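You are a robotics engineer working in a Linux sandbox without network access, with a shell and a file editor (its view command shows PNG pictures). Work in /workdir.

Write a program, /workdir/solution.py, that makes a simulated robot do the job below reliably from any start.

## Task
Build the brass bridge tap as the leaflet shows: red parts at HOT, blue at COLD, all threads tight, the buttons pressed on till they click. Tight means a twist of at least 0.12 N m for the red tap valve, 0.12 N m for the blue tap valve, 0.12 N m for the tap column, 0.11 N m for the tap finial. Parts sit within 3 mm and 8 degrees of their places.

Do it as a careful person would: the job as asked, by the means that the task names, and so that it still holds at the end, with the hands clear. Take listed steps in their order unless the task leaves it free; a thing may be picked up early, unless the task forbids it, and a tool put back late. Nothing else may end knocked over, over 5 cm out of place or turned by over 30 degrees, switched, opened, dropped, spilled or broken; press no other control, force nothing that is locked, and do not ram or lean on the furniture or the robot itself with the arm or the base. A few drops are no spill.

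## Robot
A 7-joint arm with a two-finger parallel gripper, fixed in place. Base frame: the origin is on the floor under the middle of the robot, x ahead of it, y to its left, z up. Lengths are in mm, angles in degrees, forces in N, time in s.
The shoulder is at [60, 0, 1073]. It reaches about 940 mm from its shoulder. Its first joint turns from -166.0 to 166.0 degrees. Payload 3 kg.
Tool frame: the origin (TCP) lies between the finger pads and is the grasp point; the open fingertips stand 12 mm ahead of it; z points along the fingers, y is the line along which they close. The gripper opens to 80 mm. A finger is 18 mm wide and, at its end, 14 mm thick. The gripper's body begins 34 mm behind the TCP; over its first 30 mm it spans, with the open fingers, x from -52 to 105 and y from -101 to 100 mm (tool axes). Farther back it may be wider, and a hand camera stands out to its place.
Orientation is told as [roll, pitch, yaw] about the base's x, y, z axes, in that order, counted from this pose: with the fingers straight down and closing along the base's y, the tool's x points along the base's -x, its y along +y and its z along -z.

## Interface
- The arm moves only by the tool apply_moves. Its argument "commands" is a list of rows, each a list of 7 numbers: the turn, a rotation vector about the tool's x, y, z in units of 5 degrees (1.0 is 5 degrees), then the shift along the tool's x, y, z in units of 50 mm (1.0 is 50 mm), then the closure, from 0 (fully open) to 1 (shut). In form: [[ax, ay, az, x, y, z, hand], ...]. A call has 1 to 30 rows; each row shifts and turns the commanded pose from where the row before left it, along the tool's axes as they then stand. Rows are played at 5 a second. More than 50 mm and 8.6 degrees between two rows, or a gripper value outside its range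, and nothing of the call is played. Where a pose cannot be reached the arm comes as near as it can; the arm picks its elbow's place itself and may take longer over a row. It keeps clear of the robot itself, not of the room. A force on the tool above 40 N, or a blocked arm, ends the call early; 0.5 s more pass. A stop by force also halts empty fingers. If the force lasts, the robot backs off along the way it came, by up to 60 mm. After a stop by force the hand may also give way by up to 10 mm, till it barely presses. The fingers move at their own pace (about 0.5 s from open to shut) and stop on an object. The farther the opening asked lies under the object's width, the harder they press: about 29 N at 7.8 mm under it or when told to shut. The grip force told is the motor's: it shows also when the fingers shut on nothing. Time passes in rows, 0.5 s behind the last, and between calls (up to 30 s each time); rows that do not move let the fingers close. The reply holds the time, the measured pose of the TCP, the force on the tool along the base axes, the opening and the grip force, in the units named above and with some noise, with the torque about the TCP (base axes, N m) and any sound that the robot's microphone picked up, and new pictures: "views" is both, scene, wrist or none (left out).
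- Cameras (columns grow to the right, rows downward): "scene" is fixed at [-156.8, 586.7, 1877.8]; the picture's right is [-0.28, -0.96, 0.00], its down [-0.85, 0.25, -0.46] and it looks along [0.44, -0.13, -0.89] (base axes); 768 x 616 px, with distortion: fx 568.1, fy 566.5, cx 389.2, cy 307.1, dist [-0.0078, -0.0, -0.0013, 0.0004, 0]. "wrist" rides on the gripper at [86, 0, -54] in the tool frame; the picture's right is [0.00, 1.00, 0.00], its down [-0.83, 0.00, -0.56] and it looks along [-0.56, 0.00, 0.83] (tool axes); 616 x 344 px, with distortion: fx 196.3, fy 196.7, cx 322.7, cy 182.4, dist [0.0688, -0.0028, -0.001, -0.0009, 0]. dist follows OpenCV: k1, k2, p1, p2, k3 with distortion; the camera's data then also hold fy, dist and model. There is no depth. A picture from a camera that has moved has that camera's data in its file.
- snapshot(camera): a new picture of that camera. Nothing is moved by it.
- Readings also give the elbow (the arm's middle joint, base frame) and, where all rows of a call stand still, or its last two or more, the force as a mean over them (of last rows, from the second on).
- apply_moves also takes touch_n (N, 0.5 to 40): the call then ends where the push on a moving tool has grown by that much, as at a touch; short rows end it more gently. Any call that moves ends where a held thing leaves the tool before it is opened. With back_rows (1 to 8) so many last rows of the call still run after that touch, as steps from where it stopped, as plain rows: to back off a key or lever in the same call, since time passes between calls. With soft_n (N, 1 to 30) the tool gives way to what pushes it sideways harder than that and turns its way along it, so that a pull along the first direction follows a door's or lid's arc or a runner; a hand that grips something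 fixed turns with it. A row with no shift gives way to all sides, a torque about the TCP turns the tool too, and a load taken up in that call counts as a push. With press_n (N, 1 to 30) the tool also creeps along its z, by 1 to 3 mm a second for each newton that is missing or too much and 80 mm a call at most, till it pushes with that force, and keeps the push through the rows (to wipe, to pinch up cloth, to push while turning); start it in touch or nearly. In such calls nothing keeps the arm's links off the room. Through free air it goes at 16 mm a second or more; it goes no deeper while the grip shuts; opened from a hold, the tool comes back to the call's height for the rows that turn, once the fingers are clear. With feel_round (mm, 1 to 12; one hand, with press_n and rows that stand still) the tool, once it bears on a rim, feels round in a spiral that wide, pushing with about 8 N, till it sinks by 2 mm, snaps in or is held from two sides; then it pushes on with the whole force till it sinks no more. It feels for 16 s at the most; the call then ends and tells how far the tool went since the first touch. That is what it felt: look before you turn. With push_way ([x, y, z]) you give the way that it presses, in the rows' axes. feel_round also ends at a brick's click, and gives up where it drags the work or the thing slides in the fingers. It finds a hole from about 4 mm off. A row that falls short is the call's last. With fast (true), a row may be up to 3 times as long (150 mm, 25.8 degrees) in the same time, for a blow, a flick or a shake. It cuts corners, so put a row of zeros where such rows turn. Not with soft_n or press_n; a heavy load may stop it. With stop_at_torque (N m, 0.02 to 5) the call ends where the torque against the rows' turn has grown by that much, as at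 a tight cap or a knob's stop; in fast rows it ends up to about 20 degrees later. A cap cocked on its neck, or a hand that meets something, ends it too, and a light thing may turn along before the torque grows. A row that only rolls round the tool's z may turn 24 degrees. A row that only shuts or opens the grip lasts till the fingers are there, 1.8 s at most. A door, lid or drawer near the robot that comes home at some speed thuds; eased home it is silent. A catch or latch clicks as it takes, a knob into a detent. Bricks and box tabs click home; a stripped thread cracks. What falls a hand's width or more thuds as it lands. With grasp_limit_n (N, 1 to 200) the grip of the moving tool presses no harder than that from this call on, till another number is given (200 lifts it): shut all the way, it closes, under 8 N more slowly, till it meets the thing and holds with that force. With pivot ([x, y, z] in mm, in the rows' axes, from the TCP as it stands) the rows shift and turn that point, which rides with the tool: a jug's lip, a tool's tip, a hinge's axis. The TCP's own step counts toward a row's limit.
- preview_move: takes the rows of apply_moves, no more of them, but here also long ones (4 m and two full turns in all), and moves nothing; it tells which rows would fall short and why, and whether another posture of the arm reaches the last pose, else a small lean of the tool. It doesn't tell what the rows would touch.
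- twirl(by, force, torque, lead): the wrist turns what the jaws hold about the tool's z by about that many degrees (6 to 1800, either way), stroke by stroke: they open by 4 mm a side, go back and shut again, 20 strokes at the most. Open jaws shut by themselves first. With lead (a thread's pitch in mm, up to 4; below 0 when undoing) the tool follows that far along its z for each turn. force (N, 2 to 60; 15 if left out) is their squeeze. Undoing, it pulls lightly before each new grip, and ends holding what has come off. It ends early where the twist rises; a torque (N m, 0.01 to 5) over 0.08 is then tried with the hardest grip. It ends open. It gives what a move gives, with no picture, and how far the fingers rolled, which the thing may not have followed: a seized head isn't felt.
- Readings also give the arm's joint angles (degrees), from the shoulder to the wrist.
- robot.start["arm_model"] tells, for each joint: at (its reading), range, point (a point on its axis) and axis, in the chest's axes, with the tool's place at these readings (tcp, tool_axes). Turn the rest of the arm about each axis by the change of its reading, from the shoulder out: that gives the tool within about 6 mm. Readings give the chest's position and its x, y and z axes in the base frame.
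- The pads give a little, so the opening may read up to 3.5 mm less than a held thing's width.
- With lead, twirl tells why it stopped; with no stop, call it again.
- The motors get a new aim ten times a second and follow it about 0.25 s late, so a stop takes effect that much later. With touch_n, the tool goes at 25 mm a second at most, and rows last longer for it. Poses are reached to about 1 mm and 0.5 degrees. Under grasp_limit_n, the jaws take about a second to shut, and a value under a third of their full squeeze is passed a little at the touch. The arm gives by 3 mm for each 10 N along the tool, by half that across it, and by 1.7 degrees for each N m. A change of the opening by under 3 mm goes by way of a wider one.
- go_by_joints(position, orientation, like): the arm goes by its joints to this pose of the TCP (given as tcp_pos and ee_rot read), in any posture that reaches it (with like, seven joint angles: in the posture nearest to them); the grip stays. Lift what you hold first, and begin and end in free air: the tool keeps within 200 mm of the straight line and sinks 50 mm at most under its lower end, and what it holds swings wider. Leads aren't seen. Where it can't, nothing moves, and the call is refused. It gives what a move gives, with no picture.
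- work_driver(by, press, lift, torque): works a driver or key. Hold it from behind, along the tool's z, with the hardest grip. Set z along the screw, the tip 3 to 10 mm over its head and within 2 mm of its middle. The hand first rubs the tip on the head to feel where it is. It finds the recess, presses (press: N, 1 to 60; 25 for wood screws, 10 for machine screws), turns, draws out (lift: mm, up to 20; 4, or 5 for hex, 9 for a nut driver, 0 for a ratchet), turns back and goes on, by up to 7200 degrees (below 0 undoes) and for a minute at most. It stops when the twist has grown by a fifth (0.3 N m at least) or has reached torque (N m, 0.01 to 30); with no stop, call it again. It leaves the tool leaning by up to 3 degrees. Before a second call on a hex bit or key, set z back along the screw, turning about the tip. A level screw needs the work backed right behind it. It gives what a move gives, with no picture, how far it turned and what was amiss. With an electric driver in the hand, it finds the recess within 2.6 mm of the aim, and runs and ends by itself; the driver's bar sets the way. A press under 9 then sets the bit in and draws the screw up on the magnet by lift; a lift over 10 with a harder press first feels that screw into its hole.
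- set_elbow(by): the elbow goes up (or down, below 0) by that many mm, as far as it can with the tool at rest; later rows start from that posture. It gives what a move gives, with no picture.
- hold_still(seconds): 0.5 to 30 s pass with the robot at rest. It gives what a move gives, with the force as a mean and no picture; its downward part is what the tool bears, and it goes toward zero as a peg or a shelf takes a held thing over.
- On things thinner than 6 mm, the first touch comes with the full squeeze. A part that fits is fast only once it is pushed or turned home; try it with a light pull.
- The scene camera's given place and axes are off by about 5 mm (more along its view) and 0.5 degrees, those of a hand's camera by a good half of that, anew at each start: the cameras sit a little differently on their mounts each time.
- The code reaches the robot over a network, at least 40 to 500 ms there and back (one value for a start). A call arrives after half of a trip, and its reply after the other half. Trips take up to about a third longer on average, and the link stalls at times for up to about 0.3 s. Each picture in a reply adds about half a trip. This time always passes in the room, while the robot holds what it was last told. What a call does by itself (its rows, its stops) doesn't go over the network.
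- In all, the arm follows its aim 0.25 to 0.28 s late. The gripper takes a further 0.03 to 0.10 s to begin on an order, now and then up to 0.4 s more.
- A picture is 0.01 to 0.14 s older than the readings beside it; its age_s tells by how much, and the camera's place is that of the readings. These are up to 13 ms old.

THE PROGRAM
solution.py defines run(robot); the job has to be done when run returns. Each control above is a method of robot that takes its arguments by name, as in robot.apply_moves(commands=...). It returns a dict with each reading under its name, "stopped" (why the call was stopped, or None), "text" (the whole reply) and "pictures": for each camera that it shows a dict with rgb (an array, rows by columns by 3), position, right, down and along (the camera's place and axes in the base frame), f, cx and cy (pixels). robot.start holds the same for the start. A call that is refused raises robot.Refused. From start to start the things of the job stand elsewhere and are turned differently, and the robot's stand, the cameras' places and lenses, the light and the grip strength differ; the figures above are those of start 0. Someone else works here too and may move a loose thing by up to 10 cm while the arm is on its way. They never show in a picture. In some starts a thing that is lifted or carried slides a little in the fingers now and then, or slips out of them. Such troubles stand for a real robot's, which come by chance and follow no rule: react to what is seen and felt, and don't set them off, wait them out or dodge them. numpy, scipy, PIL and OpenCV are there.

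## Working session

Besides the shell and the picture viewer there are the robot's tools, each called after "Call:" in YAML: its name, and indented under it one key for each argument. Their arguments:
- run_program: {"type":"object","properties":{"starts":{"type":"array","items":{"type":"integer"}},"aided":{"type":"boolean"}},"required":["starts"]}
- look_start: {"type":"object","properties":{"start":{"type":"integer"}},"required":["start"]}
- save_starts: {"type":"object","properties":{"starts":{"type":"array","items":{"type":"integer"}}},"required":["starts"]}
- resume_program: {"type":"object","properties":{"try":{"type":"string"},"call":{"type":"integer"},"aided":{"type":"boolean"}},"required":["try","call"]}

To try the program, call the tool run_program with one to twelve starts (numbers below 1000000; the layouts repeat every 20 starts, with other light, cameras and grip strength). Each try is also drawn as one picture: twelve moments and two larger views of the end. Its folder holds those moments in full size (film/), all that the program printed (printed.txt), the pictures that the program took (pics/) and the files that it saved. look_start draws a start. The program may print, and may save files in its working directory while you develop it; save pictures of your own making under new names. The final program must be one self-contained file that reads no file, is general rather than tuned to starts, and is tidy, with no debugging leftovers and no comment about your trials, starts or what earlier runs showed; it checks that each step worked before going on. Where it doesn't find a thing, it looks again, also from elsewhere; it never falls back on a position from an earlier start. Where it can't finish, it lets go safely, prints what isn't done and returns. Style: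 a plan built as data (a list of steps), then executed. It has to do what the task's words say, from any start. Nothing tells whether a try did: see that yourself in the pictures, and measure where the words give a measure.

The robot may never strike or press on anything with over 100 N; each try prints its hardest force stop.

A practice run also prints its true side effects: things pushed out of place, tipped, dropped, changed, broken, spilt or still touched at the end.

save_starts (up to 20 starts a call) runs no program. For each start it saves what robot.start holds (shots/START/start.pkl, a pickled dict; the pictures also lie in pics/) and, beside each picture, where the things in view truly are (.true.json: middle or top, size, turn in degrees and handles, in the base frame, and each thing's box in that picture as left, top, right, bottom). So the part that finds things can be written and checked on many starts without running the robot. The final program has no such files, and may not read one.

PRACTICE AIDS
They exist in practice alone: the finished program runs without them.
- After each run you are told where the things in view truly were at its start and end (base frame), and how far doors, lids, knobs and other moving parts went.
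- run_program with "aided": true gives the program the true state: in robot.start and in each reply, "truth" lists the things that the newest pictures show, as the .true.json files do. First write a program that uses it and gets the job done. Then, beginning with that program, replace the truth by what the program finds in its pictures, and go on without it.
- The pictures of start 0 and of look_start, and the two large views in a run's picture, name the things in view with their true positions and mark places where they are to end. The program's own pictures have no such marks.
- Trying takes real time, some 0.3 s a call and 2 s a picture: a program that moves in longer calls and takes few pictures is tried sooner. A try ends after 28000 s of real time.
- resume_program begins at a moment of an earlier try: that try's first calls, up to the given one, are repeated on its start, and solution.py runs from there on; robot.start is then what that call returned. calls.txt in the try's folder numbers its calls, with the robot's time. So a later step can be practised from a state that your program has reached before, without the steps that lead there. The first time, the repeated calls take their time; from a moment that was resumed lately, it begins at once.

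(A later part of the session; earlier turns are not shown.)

```bash
cd /workdir; ls runs/* runs/002_start0/pics runs/002_start0/film; head -c 9000 runs/002_start0/printed.txt | tail -c 7000; head -20 runs/002_start0/calls.txt | cut -c1-300
```

```text
runs/002_start0:
calls.txt
film
film.png
log.pkl
pics
printed.txt
solution.py

runs/002_start0/film:
00_0s.png
01_11s.png
02_18s.png
03_29s.png
04_40s.png
05_47s.png
06_60s.png
07_67s.png
08_79s.png
09_91s.png
10_96s.png
11_107s.png

runs/002_start0/pics:
000_scene.json
000_scene.png
000_wrist.json
000_wrist.png
002_wrist.json
002_wrist.png
004_wrist.json
004_wrist.png
007_wrist.json
007_wrist.png
009_wrist.json
009_wrist.png
011_wrist.json
011_wrist.png
013_wrist.json
013_wrist.png
019_wrist.json
019_wrist.png
025_wrist.json
025_wrist.png
031_wrist.json
031_wrist.png
037_wrist.json
037_wrist.png
044_wrist.json
044_wrist.png
050_wrist.json
050_wrist.png
056_wrist.json
056_wrist.png
062_wrist.json
062_wrist.png
068_wrist.json
068_wrist.png
074_wrist.json
074_wrist.png
080_wrist.json
080_wrist.png
086_wrist.json
086_wrist.png
092_wrist.json
092_wrist.png
098_wrist.json
098_wrist.png
104_wrist.json
104_wrist.png
109_wrist.json
109_wrist.png
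 column', 'centre': [404.0, 778.0, 968.0], 'size': [33.0, 33.0, 128.0], 'yaw': -138.0, 'tilt': 0, 'foot_top_z': [904.0, 1032.0]}, {'name': 'tap finial', 'centre': [260.0, 842.0, 921.0], 'size': [26.0, 26.0, 35.0], 'yaw': -107.0, 'tilt': 0, 'foot_top_z': [904.0, 939.0]}]
['Refused', '__class__', '__delattr__', '__dict__', '__dir__', '__doc__', '__eq__', '__firstlineno__', '__format__', '__ge__', '__getattr__', '__getattribute__', '__getstate__', '__gt__', '__hash__', '__init__', '__init_subclass__', '__le__', '__lt__', '__module__', '__ne__', '__new__', '__reduce__', '__reduce_ex__', '__repr__', '__setattr__', '__sizeof__', '__static_attributes__', '__str__', '__subclasshook__', '__weakref__', '_answer', '_n', 'start']
move 14 err [-41.2 -93.2   7.9] [ 0.22  0.2  -8.1 ] None 3.3 real 2.95 [35.7, 51.2, 18.2, 25.1, -14.3, 104.7, 4.8]
leaf snap 1.4628703594207764 dict_keys(['stopped', 'text', 'taken', 'truth', 'pictures'])
move 3 err [-0.7  0.6  0.3] [ 0.01 -0.14  0.4 ] None 4.8 real 1.14 [38.6, 53.1, 14.2, 35.0, -11.5, 92.6, -0.7]
leaf snap 1.4158554077148438 
move 4 err [  50.9 -127.4  -78.3] [-0.28 -0.15  0.2 ] None 6.0 real 0.96 [41.4, 57.1, 9.6, 27.0, -8.5, 96.3, -1.4]
leaf snap 1.808197021484375 
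move 3 err [ 56.4 -48.4   3.8] [ 0.22 -0.2   0.1 ] None 7.4 real 1.04 [45.0, 56.8, 9.9, 27.5, -8.3, 95.8, 2.4]
leaf snap 1.2231171131134033 
move 6 err [ 107.8 -180.1  -75.7] [ 0.15 -0.14  0.  ] None 8.5 real 0.72 [46.0, 54.3, 6.0, 31.6, -5.0, 94.0, 2.1]
leaf snap 1.1540143489837646 
move 5 err [ 78.8 -76.9   2.1] [ 0.3  -0.41  0.1 ] None 10.0 real 1.1 [53.1, 57.3, 6.1, 26.5, -5.3, 95.8, 8.8]
leaf snap 1.1499011516571045 
time: 10.0
tcp_pos: [505.0, 632.0, 1092.1]
ee_rot: [-0.1, -0.5, 47.1]
force: [0.6, 0.7, 0.1]
ft_torque: [0.0, 0.0, -0.02]
gripper_width: 80.0
finger_force: 0.0
joint angles: [53.1, 57.3, 6.1, 26.5, -5.3, 95.8, 8.8]
elbow: [238.1, 252.5, 1171.4]
out of reach, approached as far as the arm can: row 3 (row 3: the arm is stretched; short by 31.0 mm and 0.0 degrees)
joints allow a turn about the tool's z of: [110.0, -220.0]
chest position: [-0.2, 0.1, 1073.0]
chest axes: [[1.0, 0.0002, 0.0], [-0.0002, 1.0, 0.0], [0.0, 0.0, 1.0]]
move 1 err [ -0.1  -1.8 -24.1] [0. 0. 0.] None 11.1 real 0.59 [53.1, 56.9, 6.0, 26.7, -5.3, 96.1, 8.7]
move 2 err [-1.5  0.3  0.3] [ 0.02 -0.14 -0.11] None 12.3 real 1.3 [53.0, 36.6, 1.5, 58.3, -1.0, 85.0, 0.7]
move 3 err [-0.8  2.2 -2.5] [ 0.02 -0.14 -0.21] None 13.8 real 0.76 [52.5, 37.2, 2.0, 72.4, -1.4, 70.3, 1.0]
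move 1 err [-0.5  0.5  0.1] [0.16 0.38 0.29] None 14.6 real 0.55 [52.1, 37.0, 2.2, 72.4, -1.0, 70.7, 0.2]
bridge tap body snap 1.166466236114502 
move 3 err [-0.9 -0.1  1.6] [-0.28 -0.04  0.  ] None 16.1 real 1.15 [52.2, 37.2, 2.7, 57.0, -1.5, 86.1, 0.4]
move 3 err [ 0.3 -2.6  1.5] [ 0.02 -0.14  0.27] None 18.1 real 1.48 [48.9, 7.5, 2.6, 101.6, -0.5, 70.9, -0.1]
move 5 err [-1.6  1.8 -2.1] [-0.06 -0.08 -0.23] None 19.9 real 1.74 [50.7, 18.4, 1.1, 114.5, -0.6, 47.0, 0.9]
move 1 err [0.5 0.4 1.1] [ 0.02 -0.14 -0.23] None 21.6 real 1.06 [50.5, 18.1, 1.0, 114.5, -0.6, 47.4, 0.7]
valve seat snap 1.3264851570129395 
move 4 err [ 1.  -2.8  0.6] [-0.   0.  -0.1] None 23.2 real 1.04 [49.2, 7.6, 2.3, 101.5, -0.4, 70.8, 0.3]
move 2 err [ 1.5  1.7 -1.4] [0.2  0.09 0.43] None 24.4 real 1.38 [47.9, -3.5, 2.0, 115.6, 0.3, 67.8, -0.7]
move 4 err [-1.6 -1.1  4.1] [-0.01  0.14 -0.07] None 25.9 real 0.77 [47.0, 6.1, 3.2, 128.6, -0.3, 45.5, 0.3]
move 1 err [ 0.2  0.9 -1.3] [-0.01  0.14 -0.07] None 26.7 real 0.52 [46.9, 7.0, 3.2, 128.3, -0.4, 44.9, 0.3]
valve cover snap 1.2804465293884277 
move 4 err [-0.6 -1.5  0.1] [ 0.08 -0.06 -0.  ] None 28.4 real 0.92 [45.7, -4.0, 4.2, 116.0, 0.5, 68.0, -0.3]
move 6 err [2.3 1.4 1.6] [ 0.13 -0.05 -0.14] None 30.3 real 1.65 [31.6, 4.1, -7.7, 106.0, 0.7, 69.9, -0.3]
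move 4 err [-0.4  0.2 -2.7] [-0.09 -0.04 -0.04] None 31.8 real 0.78 [36.1, 13.6, -12.3, 119.4, 3.8, 47.3, -2.5]
move 1 err [-0.6  0.3 -0.7] [-0.09 -0.04 -0.04] None 32.6 real 0.51 [36.1, 13.4, -12.3, 119.4, 3.7, 47.5, -2.4]
cross handle snap 1.2591099739074707 
move 4 err [ 3.3 -1.7 -0.5] [ 0.04 -0.09 -0.  ] None 34.3 real 0.9 [35.3, 4.0, -11.8, 106.5, 0.7, 69.5, -0.7]
move 13 err [-1.9 -0.6  0.1] [-0.43 -0.12  0.21] None 37.5 real 2.25 [67.2, 20.7, 14.8, 84.0, -5.5, 76.5, 3.1]
move 4 err [-2.6 -2.2  0.8] [0.14 0.18 0.11] None 39.0 real 0.83 [66.5, 27.0, 14.6, 98.8, -7.7, 55.1, 4.7]
move 1 err [ 0.2  2.4 -0.2] [0.15 0.28 0.11] None 39.9 real 0.54 [66.5, 27.9, 14.5, 97.5, -7.9, 55.5, 4.6]
valve seat snap 1.666628360748291 
move 4 err [-1.9  1.   0.3] [0. 0. 0.] None 41.6 real 1.05 [65.7, 21.2, 16.6, 83.4, -5.9, 76.1, 3.5]
move 9 err [ 1.2  4.5 -2.9] [ 0.05 -0.5  -0.12] None 44.8 real 1.85 [42.5, -9.8, 0.6, 123.0, -0.2, 66.4, 0.6]
move 4 err [-1.7 -5.2  3.1] [ 0.01  0.28 -0.12] None 47.1 real 1.2 [41.2, 0.0, 1.2, 136.7, 0.3, 43.5, -0.4]
move 1 err [-0.1  0.9  0.3] [ 0.08  0.21 -0.12] None 47.9 real 1.33 [41.4, 1.1, 1.4, 135.8, 0.2, 43.3, 0.0]
valve cover snap 0.992316722869873 
move 4 err [-0.5 -1.7 -1.5] [0. 0. 0.] None 49.6 real 0.92 [46.6, -10.5, -3.8, 123.4, -0.5, 67.2, 0.5]
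move 8 err [0.2 5.4 6.3] [ 0.02 -0.1   0.43] None 52.6 real 1.69 [27.1, 16.7, -18.1, 89.1, 5.3, 74.9, -3.2]
move 5 err [-0.6 -1.9 -5.8] [ 0.    0.   -0.07] None 55.0 real 1.92 [27.3, 26.0, -18.2, 104.2, 10.0, 51.3, -6.4]
move 1 err [ 0.3 -0.3  0.9] [ 0.    0.   -0.07] None 55.9 real 0.63 [27.4, 25.6, -18.2, 103.8, 9.8, 52.1, -6.1]
cross handle snap 1.2005925178527832 
move 4 err [-0.2 -0.8  0.2] [-0.08 -0.12 -0.1 ] None 57.5 real 0.9 [27.1, 16.6, -18.7, 90.3, 5.4, 73.9, -3.3]
move 7 err [1.8 1.2 0.4] [-0.14  0.02 -0.12] None 60.4 real 1.29 [41.3, -1.0, -4.6, 112.3, -0.2, 68.7, 0.2]
move 4 err [ 3.2 -4.8 -1. ] [ 0.16  0.12 -0.02] None 61.8 real 1.52 [39.6, 9.5, -3.6, 125.9, 1.1, 44.6, -1.4]
move 1 err [-3.2  0.2 -0.1] [ 0.16  0.12 -0.02] None 63.4 real 0.81 [40.1, 9.1, -3.2, 126.3, 0.9, 44.7, -0.5]
spout seal snap 1.1026058197021484 
move 4 err [-1.7  3.7  0.3] [-0.34 -0.38 -0.  ] None 65.1 real 0.81 [39.5, -1.8, -2.0, 113.3, -0.3, 68.4, 0.9]
move 4 err [0.8 1.7 4.4] [0.2  0.24 0.5 ] None 66.6 real 0.83 [38.2, 29.1, -9.9, 70.2, 5.2, 81.2, -3.0]
move 3 err [ 0.  -1.3 -1. ] [-0.09 -0.05 -0.  ] None 68.0 real 1.72 [38.2, 30.5, -9.0, 84.5, 4.9, 65.4, -2.8]
move 1 err [-0.8  0.  -0.9] [-0.03 -0.14 -0.  ] None 68.8 real 0.55 [38.3, 30.5, -9.0, 84.5, 4.9, 65.3, -2.6]
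swan spout snap 1.1070306301116943 
move 3 err [ 1.7  1.5 -1.3] [ 0.   0.  -0.1] None 70.3 real 0.92 [37.4, 28.7, -8.6, 71.5, 4.1, 80.0, -1.9]
move 2 err [-1.1  1.  -1.8] [-0.03 -0.14 -0.52] None 71.5 real 0.67 [40.1, 15.7, -7.6, 91.0, 2.0, 73.3, -0.7]
move 4 err [-0.8 -0.6  0.6] [-0.11  0.17  0.38] None 72.9 real 0.78 [41.1, 24.0, -8.5, 104.2, 4.4, 52.3, -3.2]
move 1 err [-0.7 -0.3 -0.2] [-0.11  0.17 -0.02] None 73.8 real 1.35 [41.2, 24.1, -8.6, 104.2, 4.4, 52.2, -2.8]
spout seal snap 1.072857141494751 
move 4 err [-1.5 -1.2 -2. ] [ 0.06 -0.08 -0.  ] None 75.5 real 1.4 [40.5, 15.4, -8.1, 91.4, 2.2, 73.5, -1.4]
move 7 1 3.3 s apply_moves
2 3.5 s snapshot
3 4.8 s apply_moves
4 5.0 s snapshot
5 6.0 s apply_moves
6 6.2 s snapshot
7 7.4 s apply_moves
8 7.6 s snapshot
9 8.5 s apply_moves
10 8.7 s snapshot
11 10.0 s apply_moves
12 10.1 s snapshot
13 11.1 s apply_moves
14 12.3 s apply_moves
15 13.8 s apply_moves
16 14.6 s apply_moves
17 14.8 s snapshot
18 16.1 s apply_moves
19 18.1 s apply_moves
20 19.9 s apply_moves
```

View /workdir/runs/002_start0/film.png

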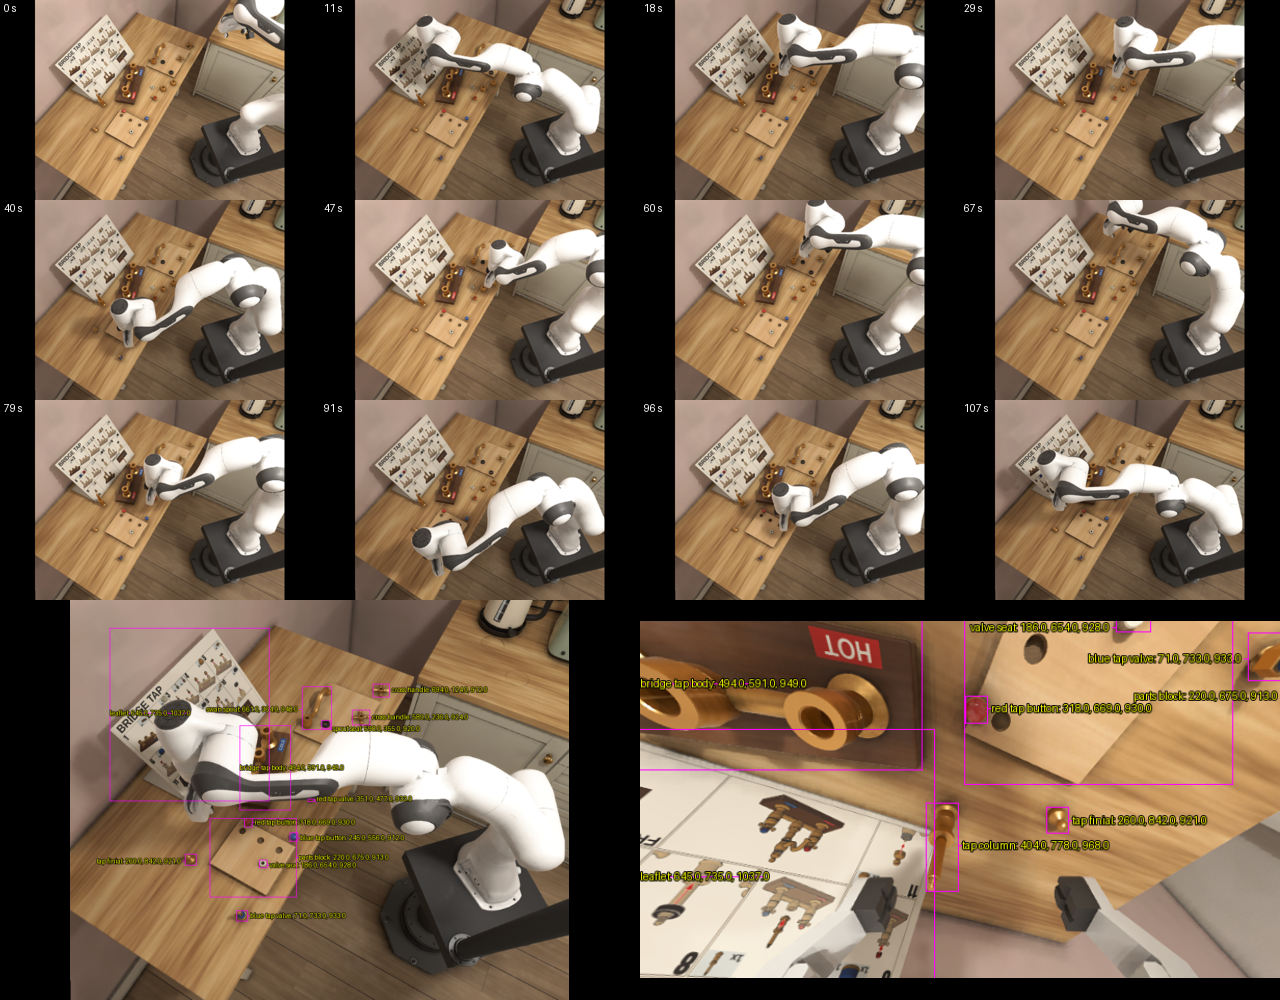

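```bash
cd /workdir; python3 -c "
import cv2,numpy as np,glob
f=sorted(glob.glob('runs/002_start0/pics/*wrist.png'))[1:]
ims=[cv2.rotate(cv2.imread(x),cv2.ROTATE_180) for x in f]
cv2.imwrite('tmp/a.png',cv2.resize(np.vstack([np.hstack(ims[0:2]),np.hstack(ims[2:4]),np.hstack(ims[4:6])]),None,fx=1.5,fy=1.5,interpolation=cv2.INTER_CUBIC))
c=[cv2.resize(i[80:260,200:400],None,fx=2.4,fy=2.4,interpolation=cv2.INTER_CUBIC) for i in ims[6:22]]
cv2.imwrite('tmp/b.png',np.vstack([np.hstack(c[k*4:k*4+4]) for k in range(4)]))
"
```

```text
(no output)
```

View /workdir/tmp/a.png

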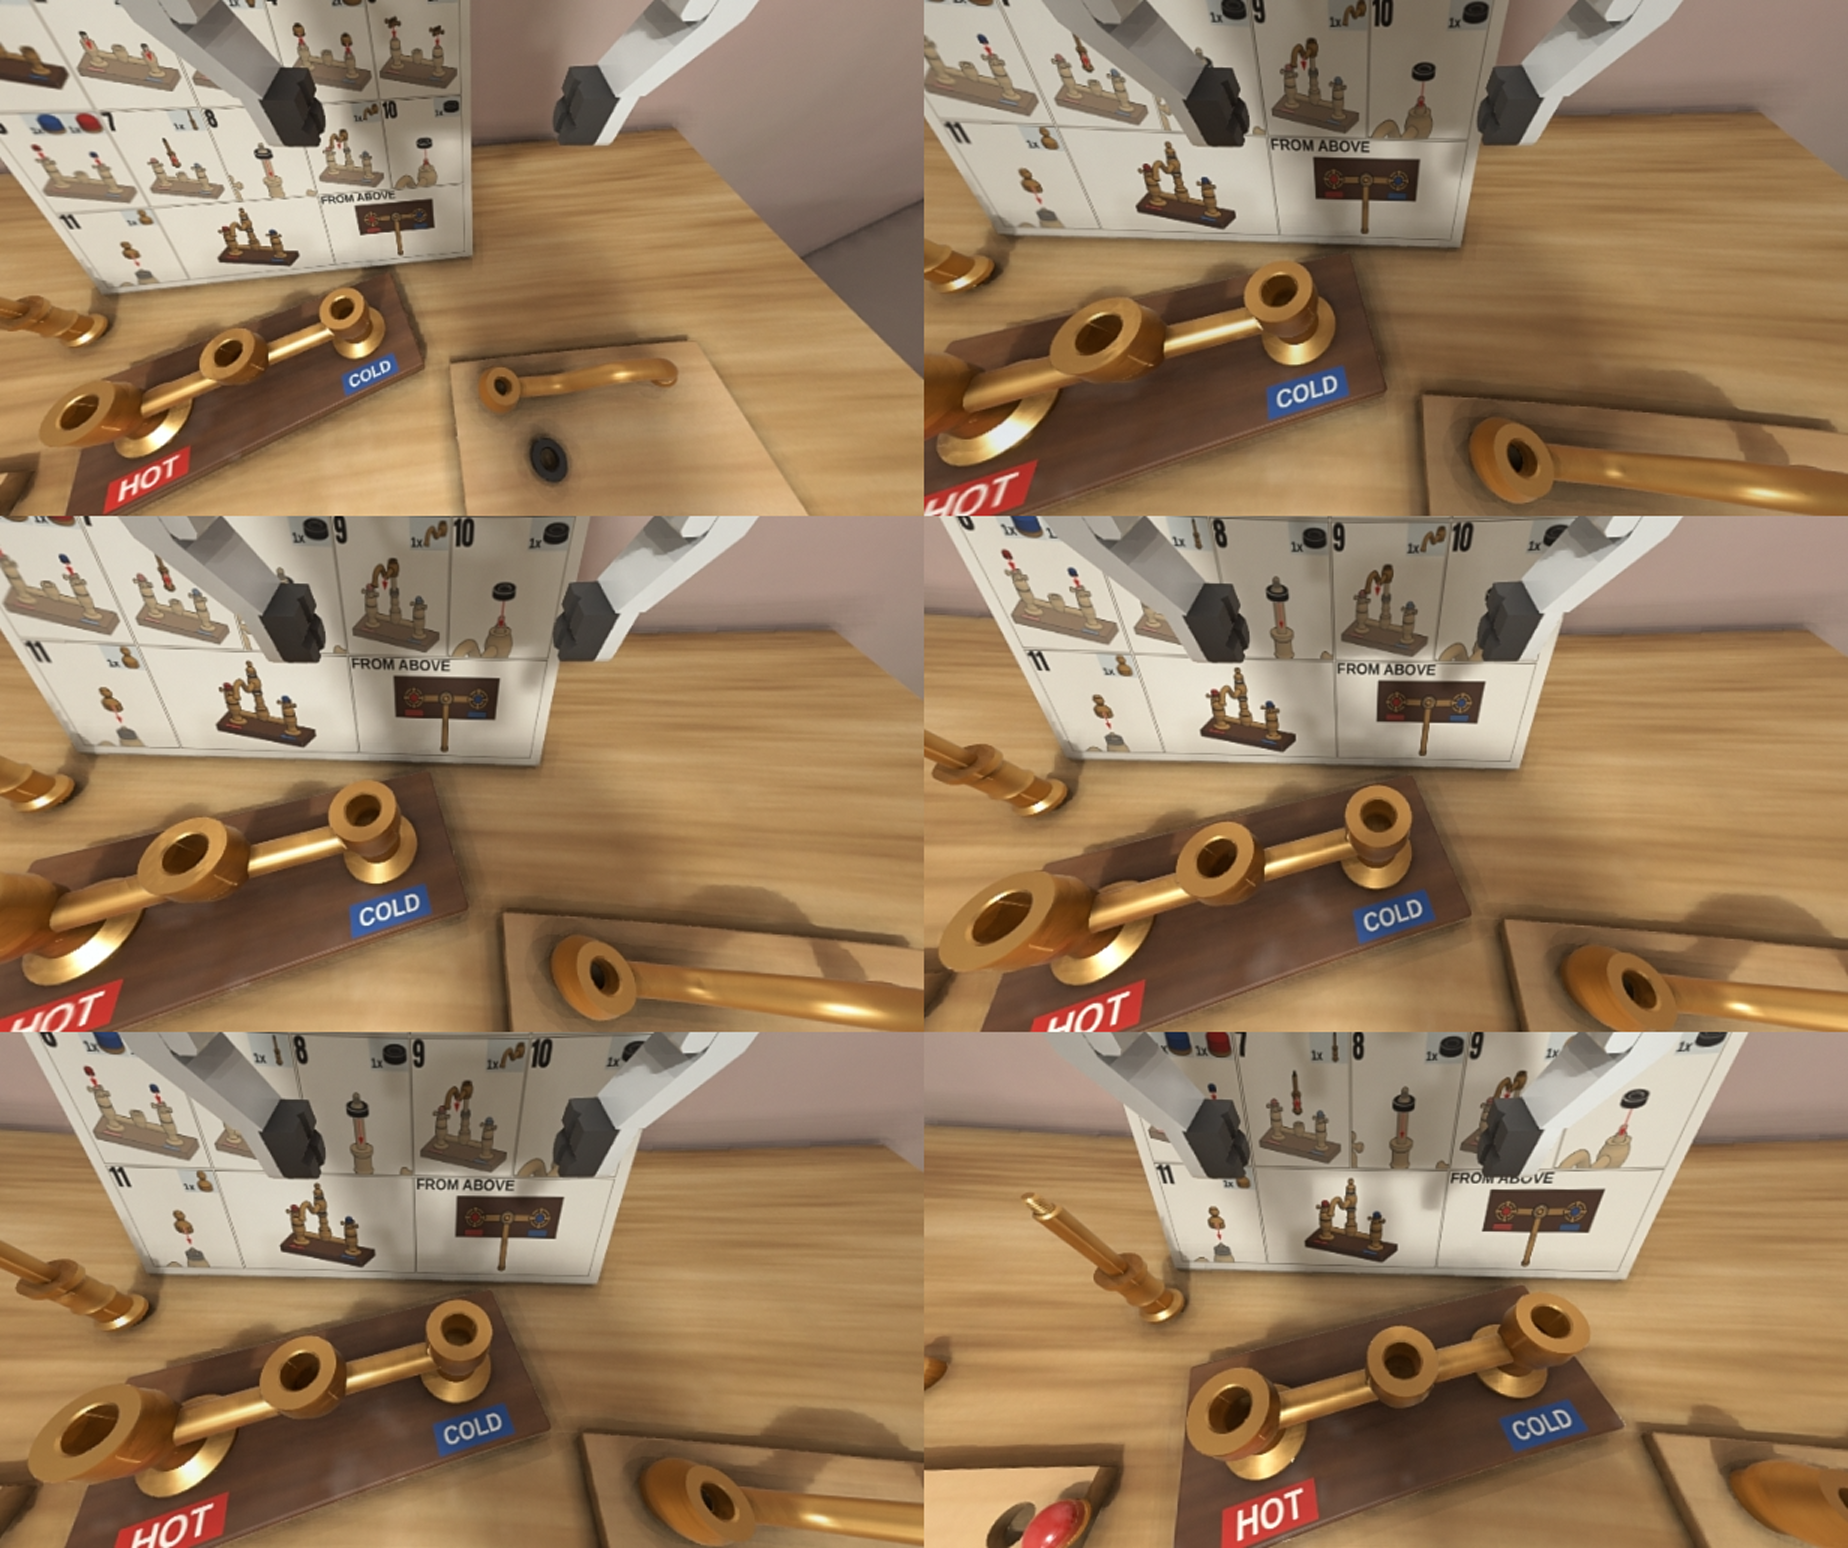

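View /workdir/tmp/b.png

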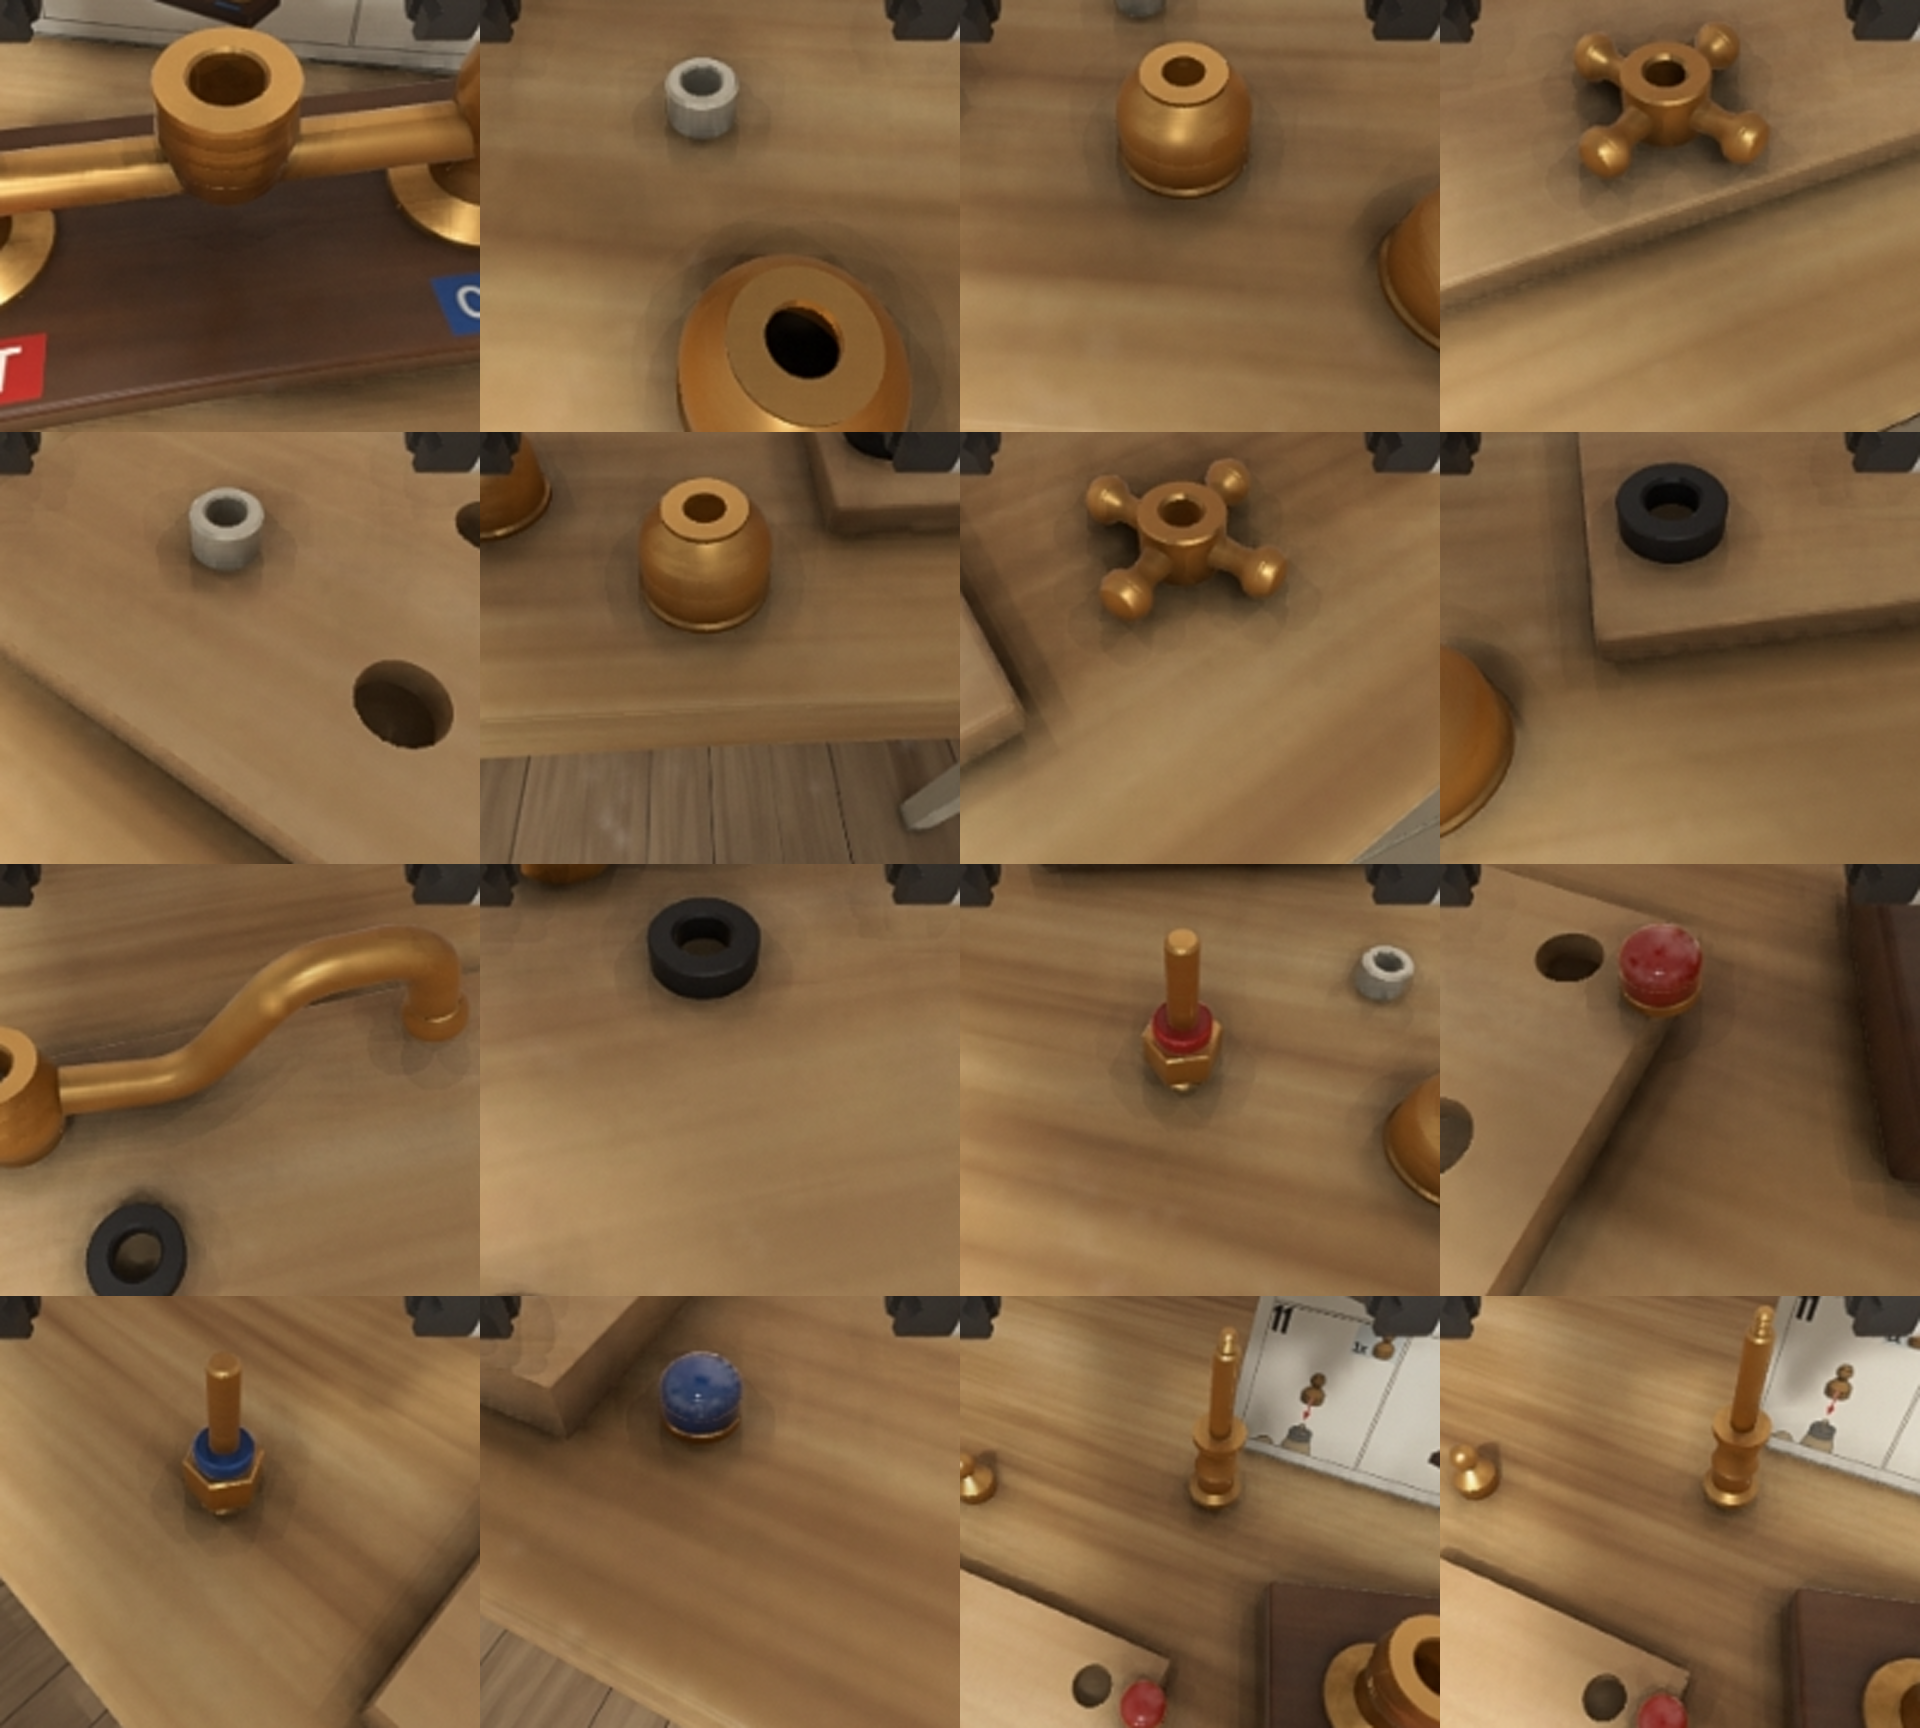

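```bash
cd /workdir; python3 -c "
import json,pickle,numpy as np
for i in range(20):
    T=json.load(open(f'shots/{i}/pics/000_scene.true.json'))['things']
    P=np.array([t['centre'] for t in T]); r=np.hypot(P[:,0]-60,P[:,1])
    far=[(T[k]['name'],int(r[k])) for k in range(16) if r[k]>770 or r[k]<370]
    cl=[]
    for a in range(1,16):
        for b in range(a+1,16):
            d=np.hypot(*(P[a]-P[b])[:2])
            if d<55: cl.append((T[a]['name'],T[b]['name'],int(d)))
    y=np.radians(T[0]['yaw']); Rb=np.array([[np.cos(y),np.sin(y)],[-np.sin(y),np.cos(y)]])
    L=(P[:,:2]-P[0,:2])@Rb.T
    nb=[(T[k]['name'],L[k].astype(int).tolist()) for k in range(1,16) if abs(L[k,0])<165 and abs(L[k,1])<90]
    print(i,'body r',int(r[0]),far,'| close',cl,'| nearbody',nb)
"; python3 -c "
import numpy as np,time
a=np.random.rand(2000,2000).astype('f4');t=time.time();a@a;a@a;print(32/(time.time()-t),'GFLOPS')"; lscpu | grep -E 'Model name|Flags' | cut -c1-200
```

```text
0 body r 733 [('tap column', 850), ('tap finial', 865)] | close [] | nearbody []
1 body r 571 [('blue tap button', 778), ('tap column', 846)] | close [('valve seat', 'red tap valve', 50)] | nearbody []
2 body r 574 [('valve seat', 795), ('valve seat', 842)] | close [] | nearbody []
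3 body r 532 [('swan spout', 367)] | close [('valve seat', 'red tap button', 54)] | nearbody []
4 body r 611 [('valve seat', 803), ('red tap valve', 823)] | close [('valve seat', 'tap finial', 46), ('valve seat', 'red tap valve', 54)] | nearbody []
5 body r 555 [('valve seat', 368), ('valve cover', 778), ('spout seal', 341), ('tap column', 344)] | close [('valve seat', 'tap finial', 48)] | nearbody []
6 body r 682 [('red tap button', 851), ('blue tap valve', 790), ('blue tap button', 794)] | close [('valve seat', 'tap column', 51)] | nearbody []
7 body r 574 [('red tap valve', 780)] | close [('valve seat', 'blue tap button', 48)] | nearbody []
8 body r 648 [('valve seat', 811), ('red tap valve', 799), ('tap finial', 878)] | close [('red tap valve', 'blue tap valve', 53)] | nearbody [('valve seat', [-87, 88])]
9 body r 622 [('valve seat', 780), ('red tap button', 799)] | close [] | nearbody []
10 body r 615 [('valve seat', 871), ('red tap button', 852), ('blue tap valve', 776), ('tap column', 799)] | close [('valve seat', 'red tap button', 42)] | nearbody []
11 body r 687 [('valve seat', 803), ('valve seat', 793), ('spout seal', 781), ('blue tap valve', 882), ('tap finial', 857)] | close [('valve seat', 'tap finial', 54)] | nearbody []
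12 body r 587 [('red tap button', 795), ('tap column', 809)] | close [('red tap button', 'blue tap button', 42)] | nearbody []
13 body r 602 [('tap finial', 795)] | close [] | nearbody [('valve seat', [-103, -89])]
14 body r 644 [('valve seat', 815), ('swan spout', 840), ('red tap button', 798)] | close [('valve seat', 'red tap button', 53)] | nearbody []
15 body r 569 [('tap column', 843)] | close [('valve seat', 'blue tap button', 54), ('valve seat', 'red tap button', 33)] | nearbody []
16 body r 540 [('cross handle', 341), ('spout seal', 345), ('red tap button', 781), ('tap finial', 770)] | close [('red tap button', 'tap finial', 38)] | nearbody []
17 body r 630 [('red tap button', 828), ('tap finial', 789)] | close [('spout seal', 'blue tap valve', 54)] | nearbody []
18 body r 627 [] | close [('red tap valve', 'red tap button', 44)] | nearbody []
19 body r 559 [('valve seat', 853), ('red tap valve', 893), ('blue tap valve', 837)] | close [('valve seat', 'red tap valve', 49)] | nearbody []
131.61568588995559 GFLOPSbash: lscpu: command not found
```

```bash
mkdir -p /workdir/dev && cd /workdir; cat > dev/lib0.py <<'EOF'
import numpy as np, pickle, time, json
from scipy.spatial.transform import Rotation as Rot
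R0=np.diag([-1.,1,-1])
def rz(a): return Rot.from_euler('z',a,degrees=True).as_matrix()
def ry(a): return Rot.from_euler('y',a,degrees=True).as_matrix()
def rx(a): return Rot.from_euler('x',a,degrees=True).as_matrix()
def pose(r): return np.array(r['tcp_pos'],float), Rot.from_euler('xyz',r['ee_rot'],degrees=True).as_matrix()@R0
def down(yaw,tilt=0,roll=0): return rz(yaw)@ry(-tilt)@rx(roll)@R0   # tilt>0: fingers point outward, camera side low
def V(*a): return np.array(a,float)
STD=('time','tcp_pos','ee_rot','force:','ft_torque','gripper_width','finger_force','joint angles','elbow','chest','joints allow','truth')
class Arm:
    def __init__(s,robot):
        s.robot=robot; s.r=robot.start; s.hand=max(0,1-s.r['gripper_width']/80); s.aim=pose(s.r); s.log=[]; s.verbose=True
    def note(s,tag):
        p,R=pose(s.r)
        extra=[l for l in s.r['text'].split('\n') if not l.startswith(STD)]
        if s.verbose or extra: print(f"{tag} t={s.r['time']} p={p.tolist()} rot={s.r['ee_rot']} err={np.round(p-s.aim[0],1).tolist()} F={s.r['force']} T={s.r['ft_torque']} w={s.r['gripper_width']} g={s.r['finger_force']}",*extra,sep=' | ')
    def rows(s,rows,tag='rows',**kw):
        rows=[[float(x) for x in r] for r in rows]
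        while rows:
            s.r=s.robot.apply_moves(commands=rows[:30],**kw); rows=rows[30:]
            if s.r['stopped'] or 'out of reach' in s.r['text'] or 'press_n' in kw or 'soft_n' in kw:
                s.note(tag); s.aim=pose(s.r); return s.r
        s.note(tag)
        return s.r
    def move(s,p,R=None,step=40,still=1,tag='move',**kw):
        p0,Ra=s.aim
        if R is None: R=Ra
        p=np.array(p,float)
        rv=Rot.from_matrix(Ra.T@R).as_rotvec(degrees=True)
        n=int(max(1,np.ceil(np.linalg.norm(p-p0)/step),np.ceil(np.linalg.norm(rv)/8)))
        rows=[];Rc=Ra
        for i in range(n):
            rows.append([*(rv/n/5),*(Rc.T@(p-p0)/n/50),s.hand]); Rc=Rc@Rot.from_rotvec(rv/n,degrees=True).as_matrix()
        rows+=[[0]*6+[s.hand]]*still
        s.aim=(p,R)
        return s.rows(rows,tag,**kw)
    def rel(s,d,**kw): return s.move(s.aim[0]+np.array(d,float),**kw)
    def fine(s,p,R=None,**kw):
        if R is None: R=s.aim[1]
        s.move(p,R,still=2,**kw)
        for k in range(3):
            pm,Rm=pose(s.r)
            if np.linalg.norm(pm-p)<0.25 and np.linalg.norm(Rot.from_matrix(Rm@R.T).as_rotvec(degrees=True))<0.25: break
            s.aim=(pm,Rm); s.move(p,R,still=2,tag=' fix')
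        return s.r
    def grip(s,width,**kw):
        s.hand=float(np.clip(1-width/80,0,1)); return s.rows([[0]*6+[s.hand]]*2,'grip',**kw)
    def call(s,name,**kw):
        s.r=getattr(s.robot,name)(**kw); s.note(name); s.aim=pose(s.r); return s.r
    def shot(s,tag,camera='wrist'):
        r=s.robot.snapshot(camera=camera); s.log.append((tag,{k:v for k,v in s.r.items() if k!='pictures'},r)); return r
    def save(s): pickle.dump(s.log,open('log.pkl','wb'))
CAM=V(86,0,-54); LOOK=V(-0.56,0,0.83)
def view_pose(target,dist,yaw,tilt=0,off=0):
    R=down(yaw,tilt); d=ry(off)@LOOK
    return np.array(target,float)-R@(CAM+dist*d),R
EOF
cat > solution.py <<'EOF'
import sys; sys.path.insert(0,'/workdir/dev')
from lib0 import *
def run(robot):
    a=Arm(robot)
    th=json.load(open('/workdir/shots/18/pics/000_scene.true.json'))['things']
    B=V(*th[0]['centre']); B[2]=994
    a.move(V(560,100,1150),down(0),still=0)
    for k in range(3): a.rows([[0]*7],'wait')
    for d in (0.2,0.2,0.5,-0.5,-0.2,1.0):
        a.rel((d,d,d),still=1,tag=f'step {d}')
    a.verbose=False
    # leaflet
    for y in (-80,20,120,220):
        for z,tilt in ((1170,30),(1120,15)):
            a.move(V(790,y+20,z),down(0,tilt),still=2); a.shot('leaf')
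    a.move(V(650,100,1150),down(0))
    for yaw,tilt,dist in ((0,0,150),(0,0,220),(0,-25,170),(45,0,170),(90,0,200),(135,0,200),(180,0,200),(90,-25,200),(-45,0,170),(-90,0,200),(-90,-25,200)):
        a.move(*view_pose(B,dist,yaw,tilt),still=2); a.shot('body')
    a.move(V(650,100,1100),down(0))
    for dy in (-80,0,80):
        a.move(*view_pose(B+V(0,dy,0),125,0,-25),still=2); a.shot('post')
    a.move(V(600,100,1150),down(0))
    for t in th[1:]:
        c=V(*t['centre']); top=t['foot_top_z'][1]
        az=np.degrees(np.arctan2(c[1],c[0]-60))
        a.move(V(*a.aim[0][:2],1090)); a.move(V(*c[:2],1090),down(az))
        for dy,tilt,h in ((0,0,25),(70,-25,45),(-70,0,25)):
            if t['name']=='tap column': h+=5
            a.move(V(*c[:2],max(top,960)+h)+rz(az+dy)@V(-35 if tilt==0 else 20,0,0),down(az+dy,tilt),still=2); a.shot(t['name'])
    a.save()
EOF
```

```text
(no output)
```

Call:
run_program:
  starts: [18]
  aided: true

```text
start 18: the program ran to its end; ended at 311 s after 177 calls; force stops 0; side effects: none; picture: runs/003_start18/film.png
truly, at the start (base frame, mm): bridge tap body middle [678.0, 108.0, 949.0], turned 94.0 degrees; valve seat middle [533.0, 160.0, 910.0], turned 84.0 degrees; valve cover middle [521.0, -344.0, 917.0], turned -2.0 degrees; cross handle middle [478.0, 65.0, 912.0], turned -123.0 degrees; valve seat middle [685.0, 415.0, 910.0], turned -177.0 degrees; valve cover middle [694.0, -121.0, 917.0], turned -150.0 degrees; cross handle middle [461.0, -233.0, 924.0], turned -18.0 degrees; spout seal middle [454.0, -97.0, 920.0], turned -148.0 degrees; swan spout middle [606.0, -162.0, 948.0], turned 1.0 degrees; spout seal middle [442.0, -166.0, 920.0], turned 112.0 degrees; red tap valve middle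 [709.0, 335.0, 933.0], turned -18.0 degrees; red tap button middle [665.0, 342.0, 912.0], turned -12.0 degrees; blue tap valve middle [449.0, 506.0, 933.0], turned -90.0 degrees; blue tap button middle [587.0, 363.0, 930.0], turned 87.0 degrees; tap column middle [522.0, 502.0, 968.0], turned 125.0 degrees; tap finial middle [514.0, 232.0, 921.0], turned -78.0 degrees
truly, at the end (base frame, mm): bridge tap body middle [678.0, 108.0, 949.0], turned 94.0 degrees; valve seat middle [533.0, 160.0, 910.0], turned 84.0 degrees; valve cover middle [521.0, -344.0, 917.0], turned -2.0 degrees; cross handle middle [478.0, 65.0, 912.0], turned -123.0 degrees; valve seat middle [685.0, 415.0, 910.0], turned -177.0 degrees; valve cover middle [694.0, -121.0, 917.0], turned -150.0 degrees; cross handle middle [461.0, -233.0, 924.0], turned -18.0 degrees; spout seal middle [454.0, -97.0, 920.0], turned -148.0 degrees; swan spout middle [606.0, -162.0, 948.0], turned 1.0 degrees; spout seal middle [442.0, -166.0, 920.0], turned 112.0 degrees; red tap valve middle [709.0, 335.0, 933.0], turned -18.0 degrees; red tap button middle [665.0, 342.0, 912.0], turned -12.0 degrees; blue tap valve middle [449.0, 506.0, 933.0], turned -90.0 degrees; blue tap button middle [587.0, 363.0, 930.0], turned 87.0 degrees; tap column middle [522.0, 502.0, 968.0], turned 125.0 degrees; tap finial middle [514.0, 232.0, 921.0], turned -78.0 degrees
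1, 0.3, 0.8] T=[0.0, -0.01, -0.03] w=80.0 g=0.1 | mean force: [0.19, 0.1, -0.61]
move t=243.0 p=[658.7, 361.6, 1004.3] rot=[-0.5, 25.5, 99.9] err=[-3.0, -0.1, -0.7] F=[1.2, 0.7, 0.0] T=[-0.01, 0.01, -0.01] w=80.0 g=0.0 | mean force: [0.06, -0.03, -0.04]
move t=248.3 p=[635.9, 363.8, 984.6] rot=[0.4, -0.5, -39.9] err=[-2.5, -0.9, -0.4] F=[-0.6, 0.2, -0.5] T=[0.03, -0.01, -0.02] w=80.0 g=0.1 | mean force: [0.18, 0.05, 0.06]
move t=255.5 p=[422.6, 475.7, 982.5] rot=[-0.6, -0.1, 53.0] err=[-5.1, -2.6, -4.5] F=[-0.3, -1.0, -1.0] T=[-0.02, 0.01, -0.02] w=80.0 g=0.0 | mean force: [-0.19, -0.01, -0.86]
move t=259.2 p=[434.9, 520.5, 1003.9] rot=[-0.1, 25.4, 122.9] err=[-3.4, -2.4, -3.1] F=[-0.3, -0.5, 0.0] T=[-0.01, -0.02, 0.0] w=80.0 g=0.1 | mean force: [0.04, -0.01, -0.19]
move t=264.5 p=[411.5, 513.6, 983.5] rot=[0.0, -0.4, -16.9] err=[-4.1, -3.0, -3.5] F=[-0.3, 0.4, 0.0] T=[0.01, -0.01, 0.01] w=80.0 g=0.0 | mean force: [0.14, 0.03, 0.03]
move t=270.9 p=[554.1, 340.3, 989.1] rot=[-0.4, -0.4, 35.1] err=[-4.1, -2.8, 4.1] F=[-0.2, 0.2, 0.1] T=[0.01, -0.01, 0.01] w=80.0 g=0.0 | mean force: [0.06, 0.17, -0.43]
move t=274.6 p=[579.7, 382.1, 1003.3] rot=[-0.5, 25.2, 104.9] err=[-2.3, -0.3, -1.7] F=[-0.4, 0.3, 1.3] T=[-0.01, -0.02, -0.02] w=80.0 g=0.0 | mean force: [0.13, -0.22, -0.05]
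move t=279.8 p=[558.0, 382.1, 983.9] rot=[0.1, -0.6, -34.7] err=[-0.5, -1.2, -1.1] F=[-0.1, 0.2, 0.3] T=[0.01, 0.01, -0.01] w=80.0 g=0.0 | mean force: [0.34, 0.06, -0.06]
move t=286.7 p=[493.0, 474.4, 1059.6] rot=[-0.5, -0.3, 47.8] err=[-5.3, -1.8, -2.4] F=[-0.8, -0.2, 0.5] T=[0.02, 0.0, 0.01] w=80.0 g=0.0 | mean force: [-0.02, -0.41, -0.27]
move t=290.4 p=[507.4, 518.7, 1081.5] rot=[-0.4, 25.5, 117.6] err=[-5.4, -1.1, -0.5] F=[-0.2, -0.4, 0.2] T=[0.0, 0.0, -0.02] w=80.0 g=0.0 | mean force: [-0.32, 0.17, 0.25]
move t=295.6 p=[485.2, 514.5, 1060.5] rot=[-0.1, -0.8, -21.8] err=[-4.5, -1.0, -1.5] F=[-0.1, 0.2, 0.0] T=[-0.01, -0.03, 0.04] w=80.0 g=0.0 | mean force: [-0.12, -0.06, 0.02]
move t=301.7 p=[484.0, 216.3, 983.7] rot=[-0.5, -0.5, 28.0] err=[1.2, 0.2, -1.3] F=[-0.2, -0.5, 0.1] T=[-0.01, -0.01, -0.04] w=80.0 g=0.2 | mean force: [-0.01, -0.24, -0.09]
move t=305.3 p=[512.1, 251.7, 1003.9] rot=[-0.6, 25.3, 97.4] err=[0.6, -0.1, -1.1] F=[0.3, 0.7, 0.2] T=[-0.01, 0.01, 0.02] w=80.0 g=0.1 | mean force: [0.22, 0.18, -0.02]
move t=310.6 p=[488.2, 255.1, 983.9] rot=[0.3, -0.6, -42.3] err=[-0.2, -0.7, -1.1] F=[0.0, -0.2, -0.2] T=[0.01, 0.0, -0.01] w=80.0 g=0.1 | mean force: [-0.25, 0.26, -0.27]
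```

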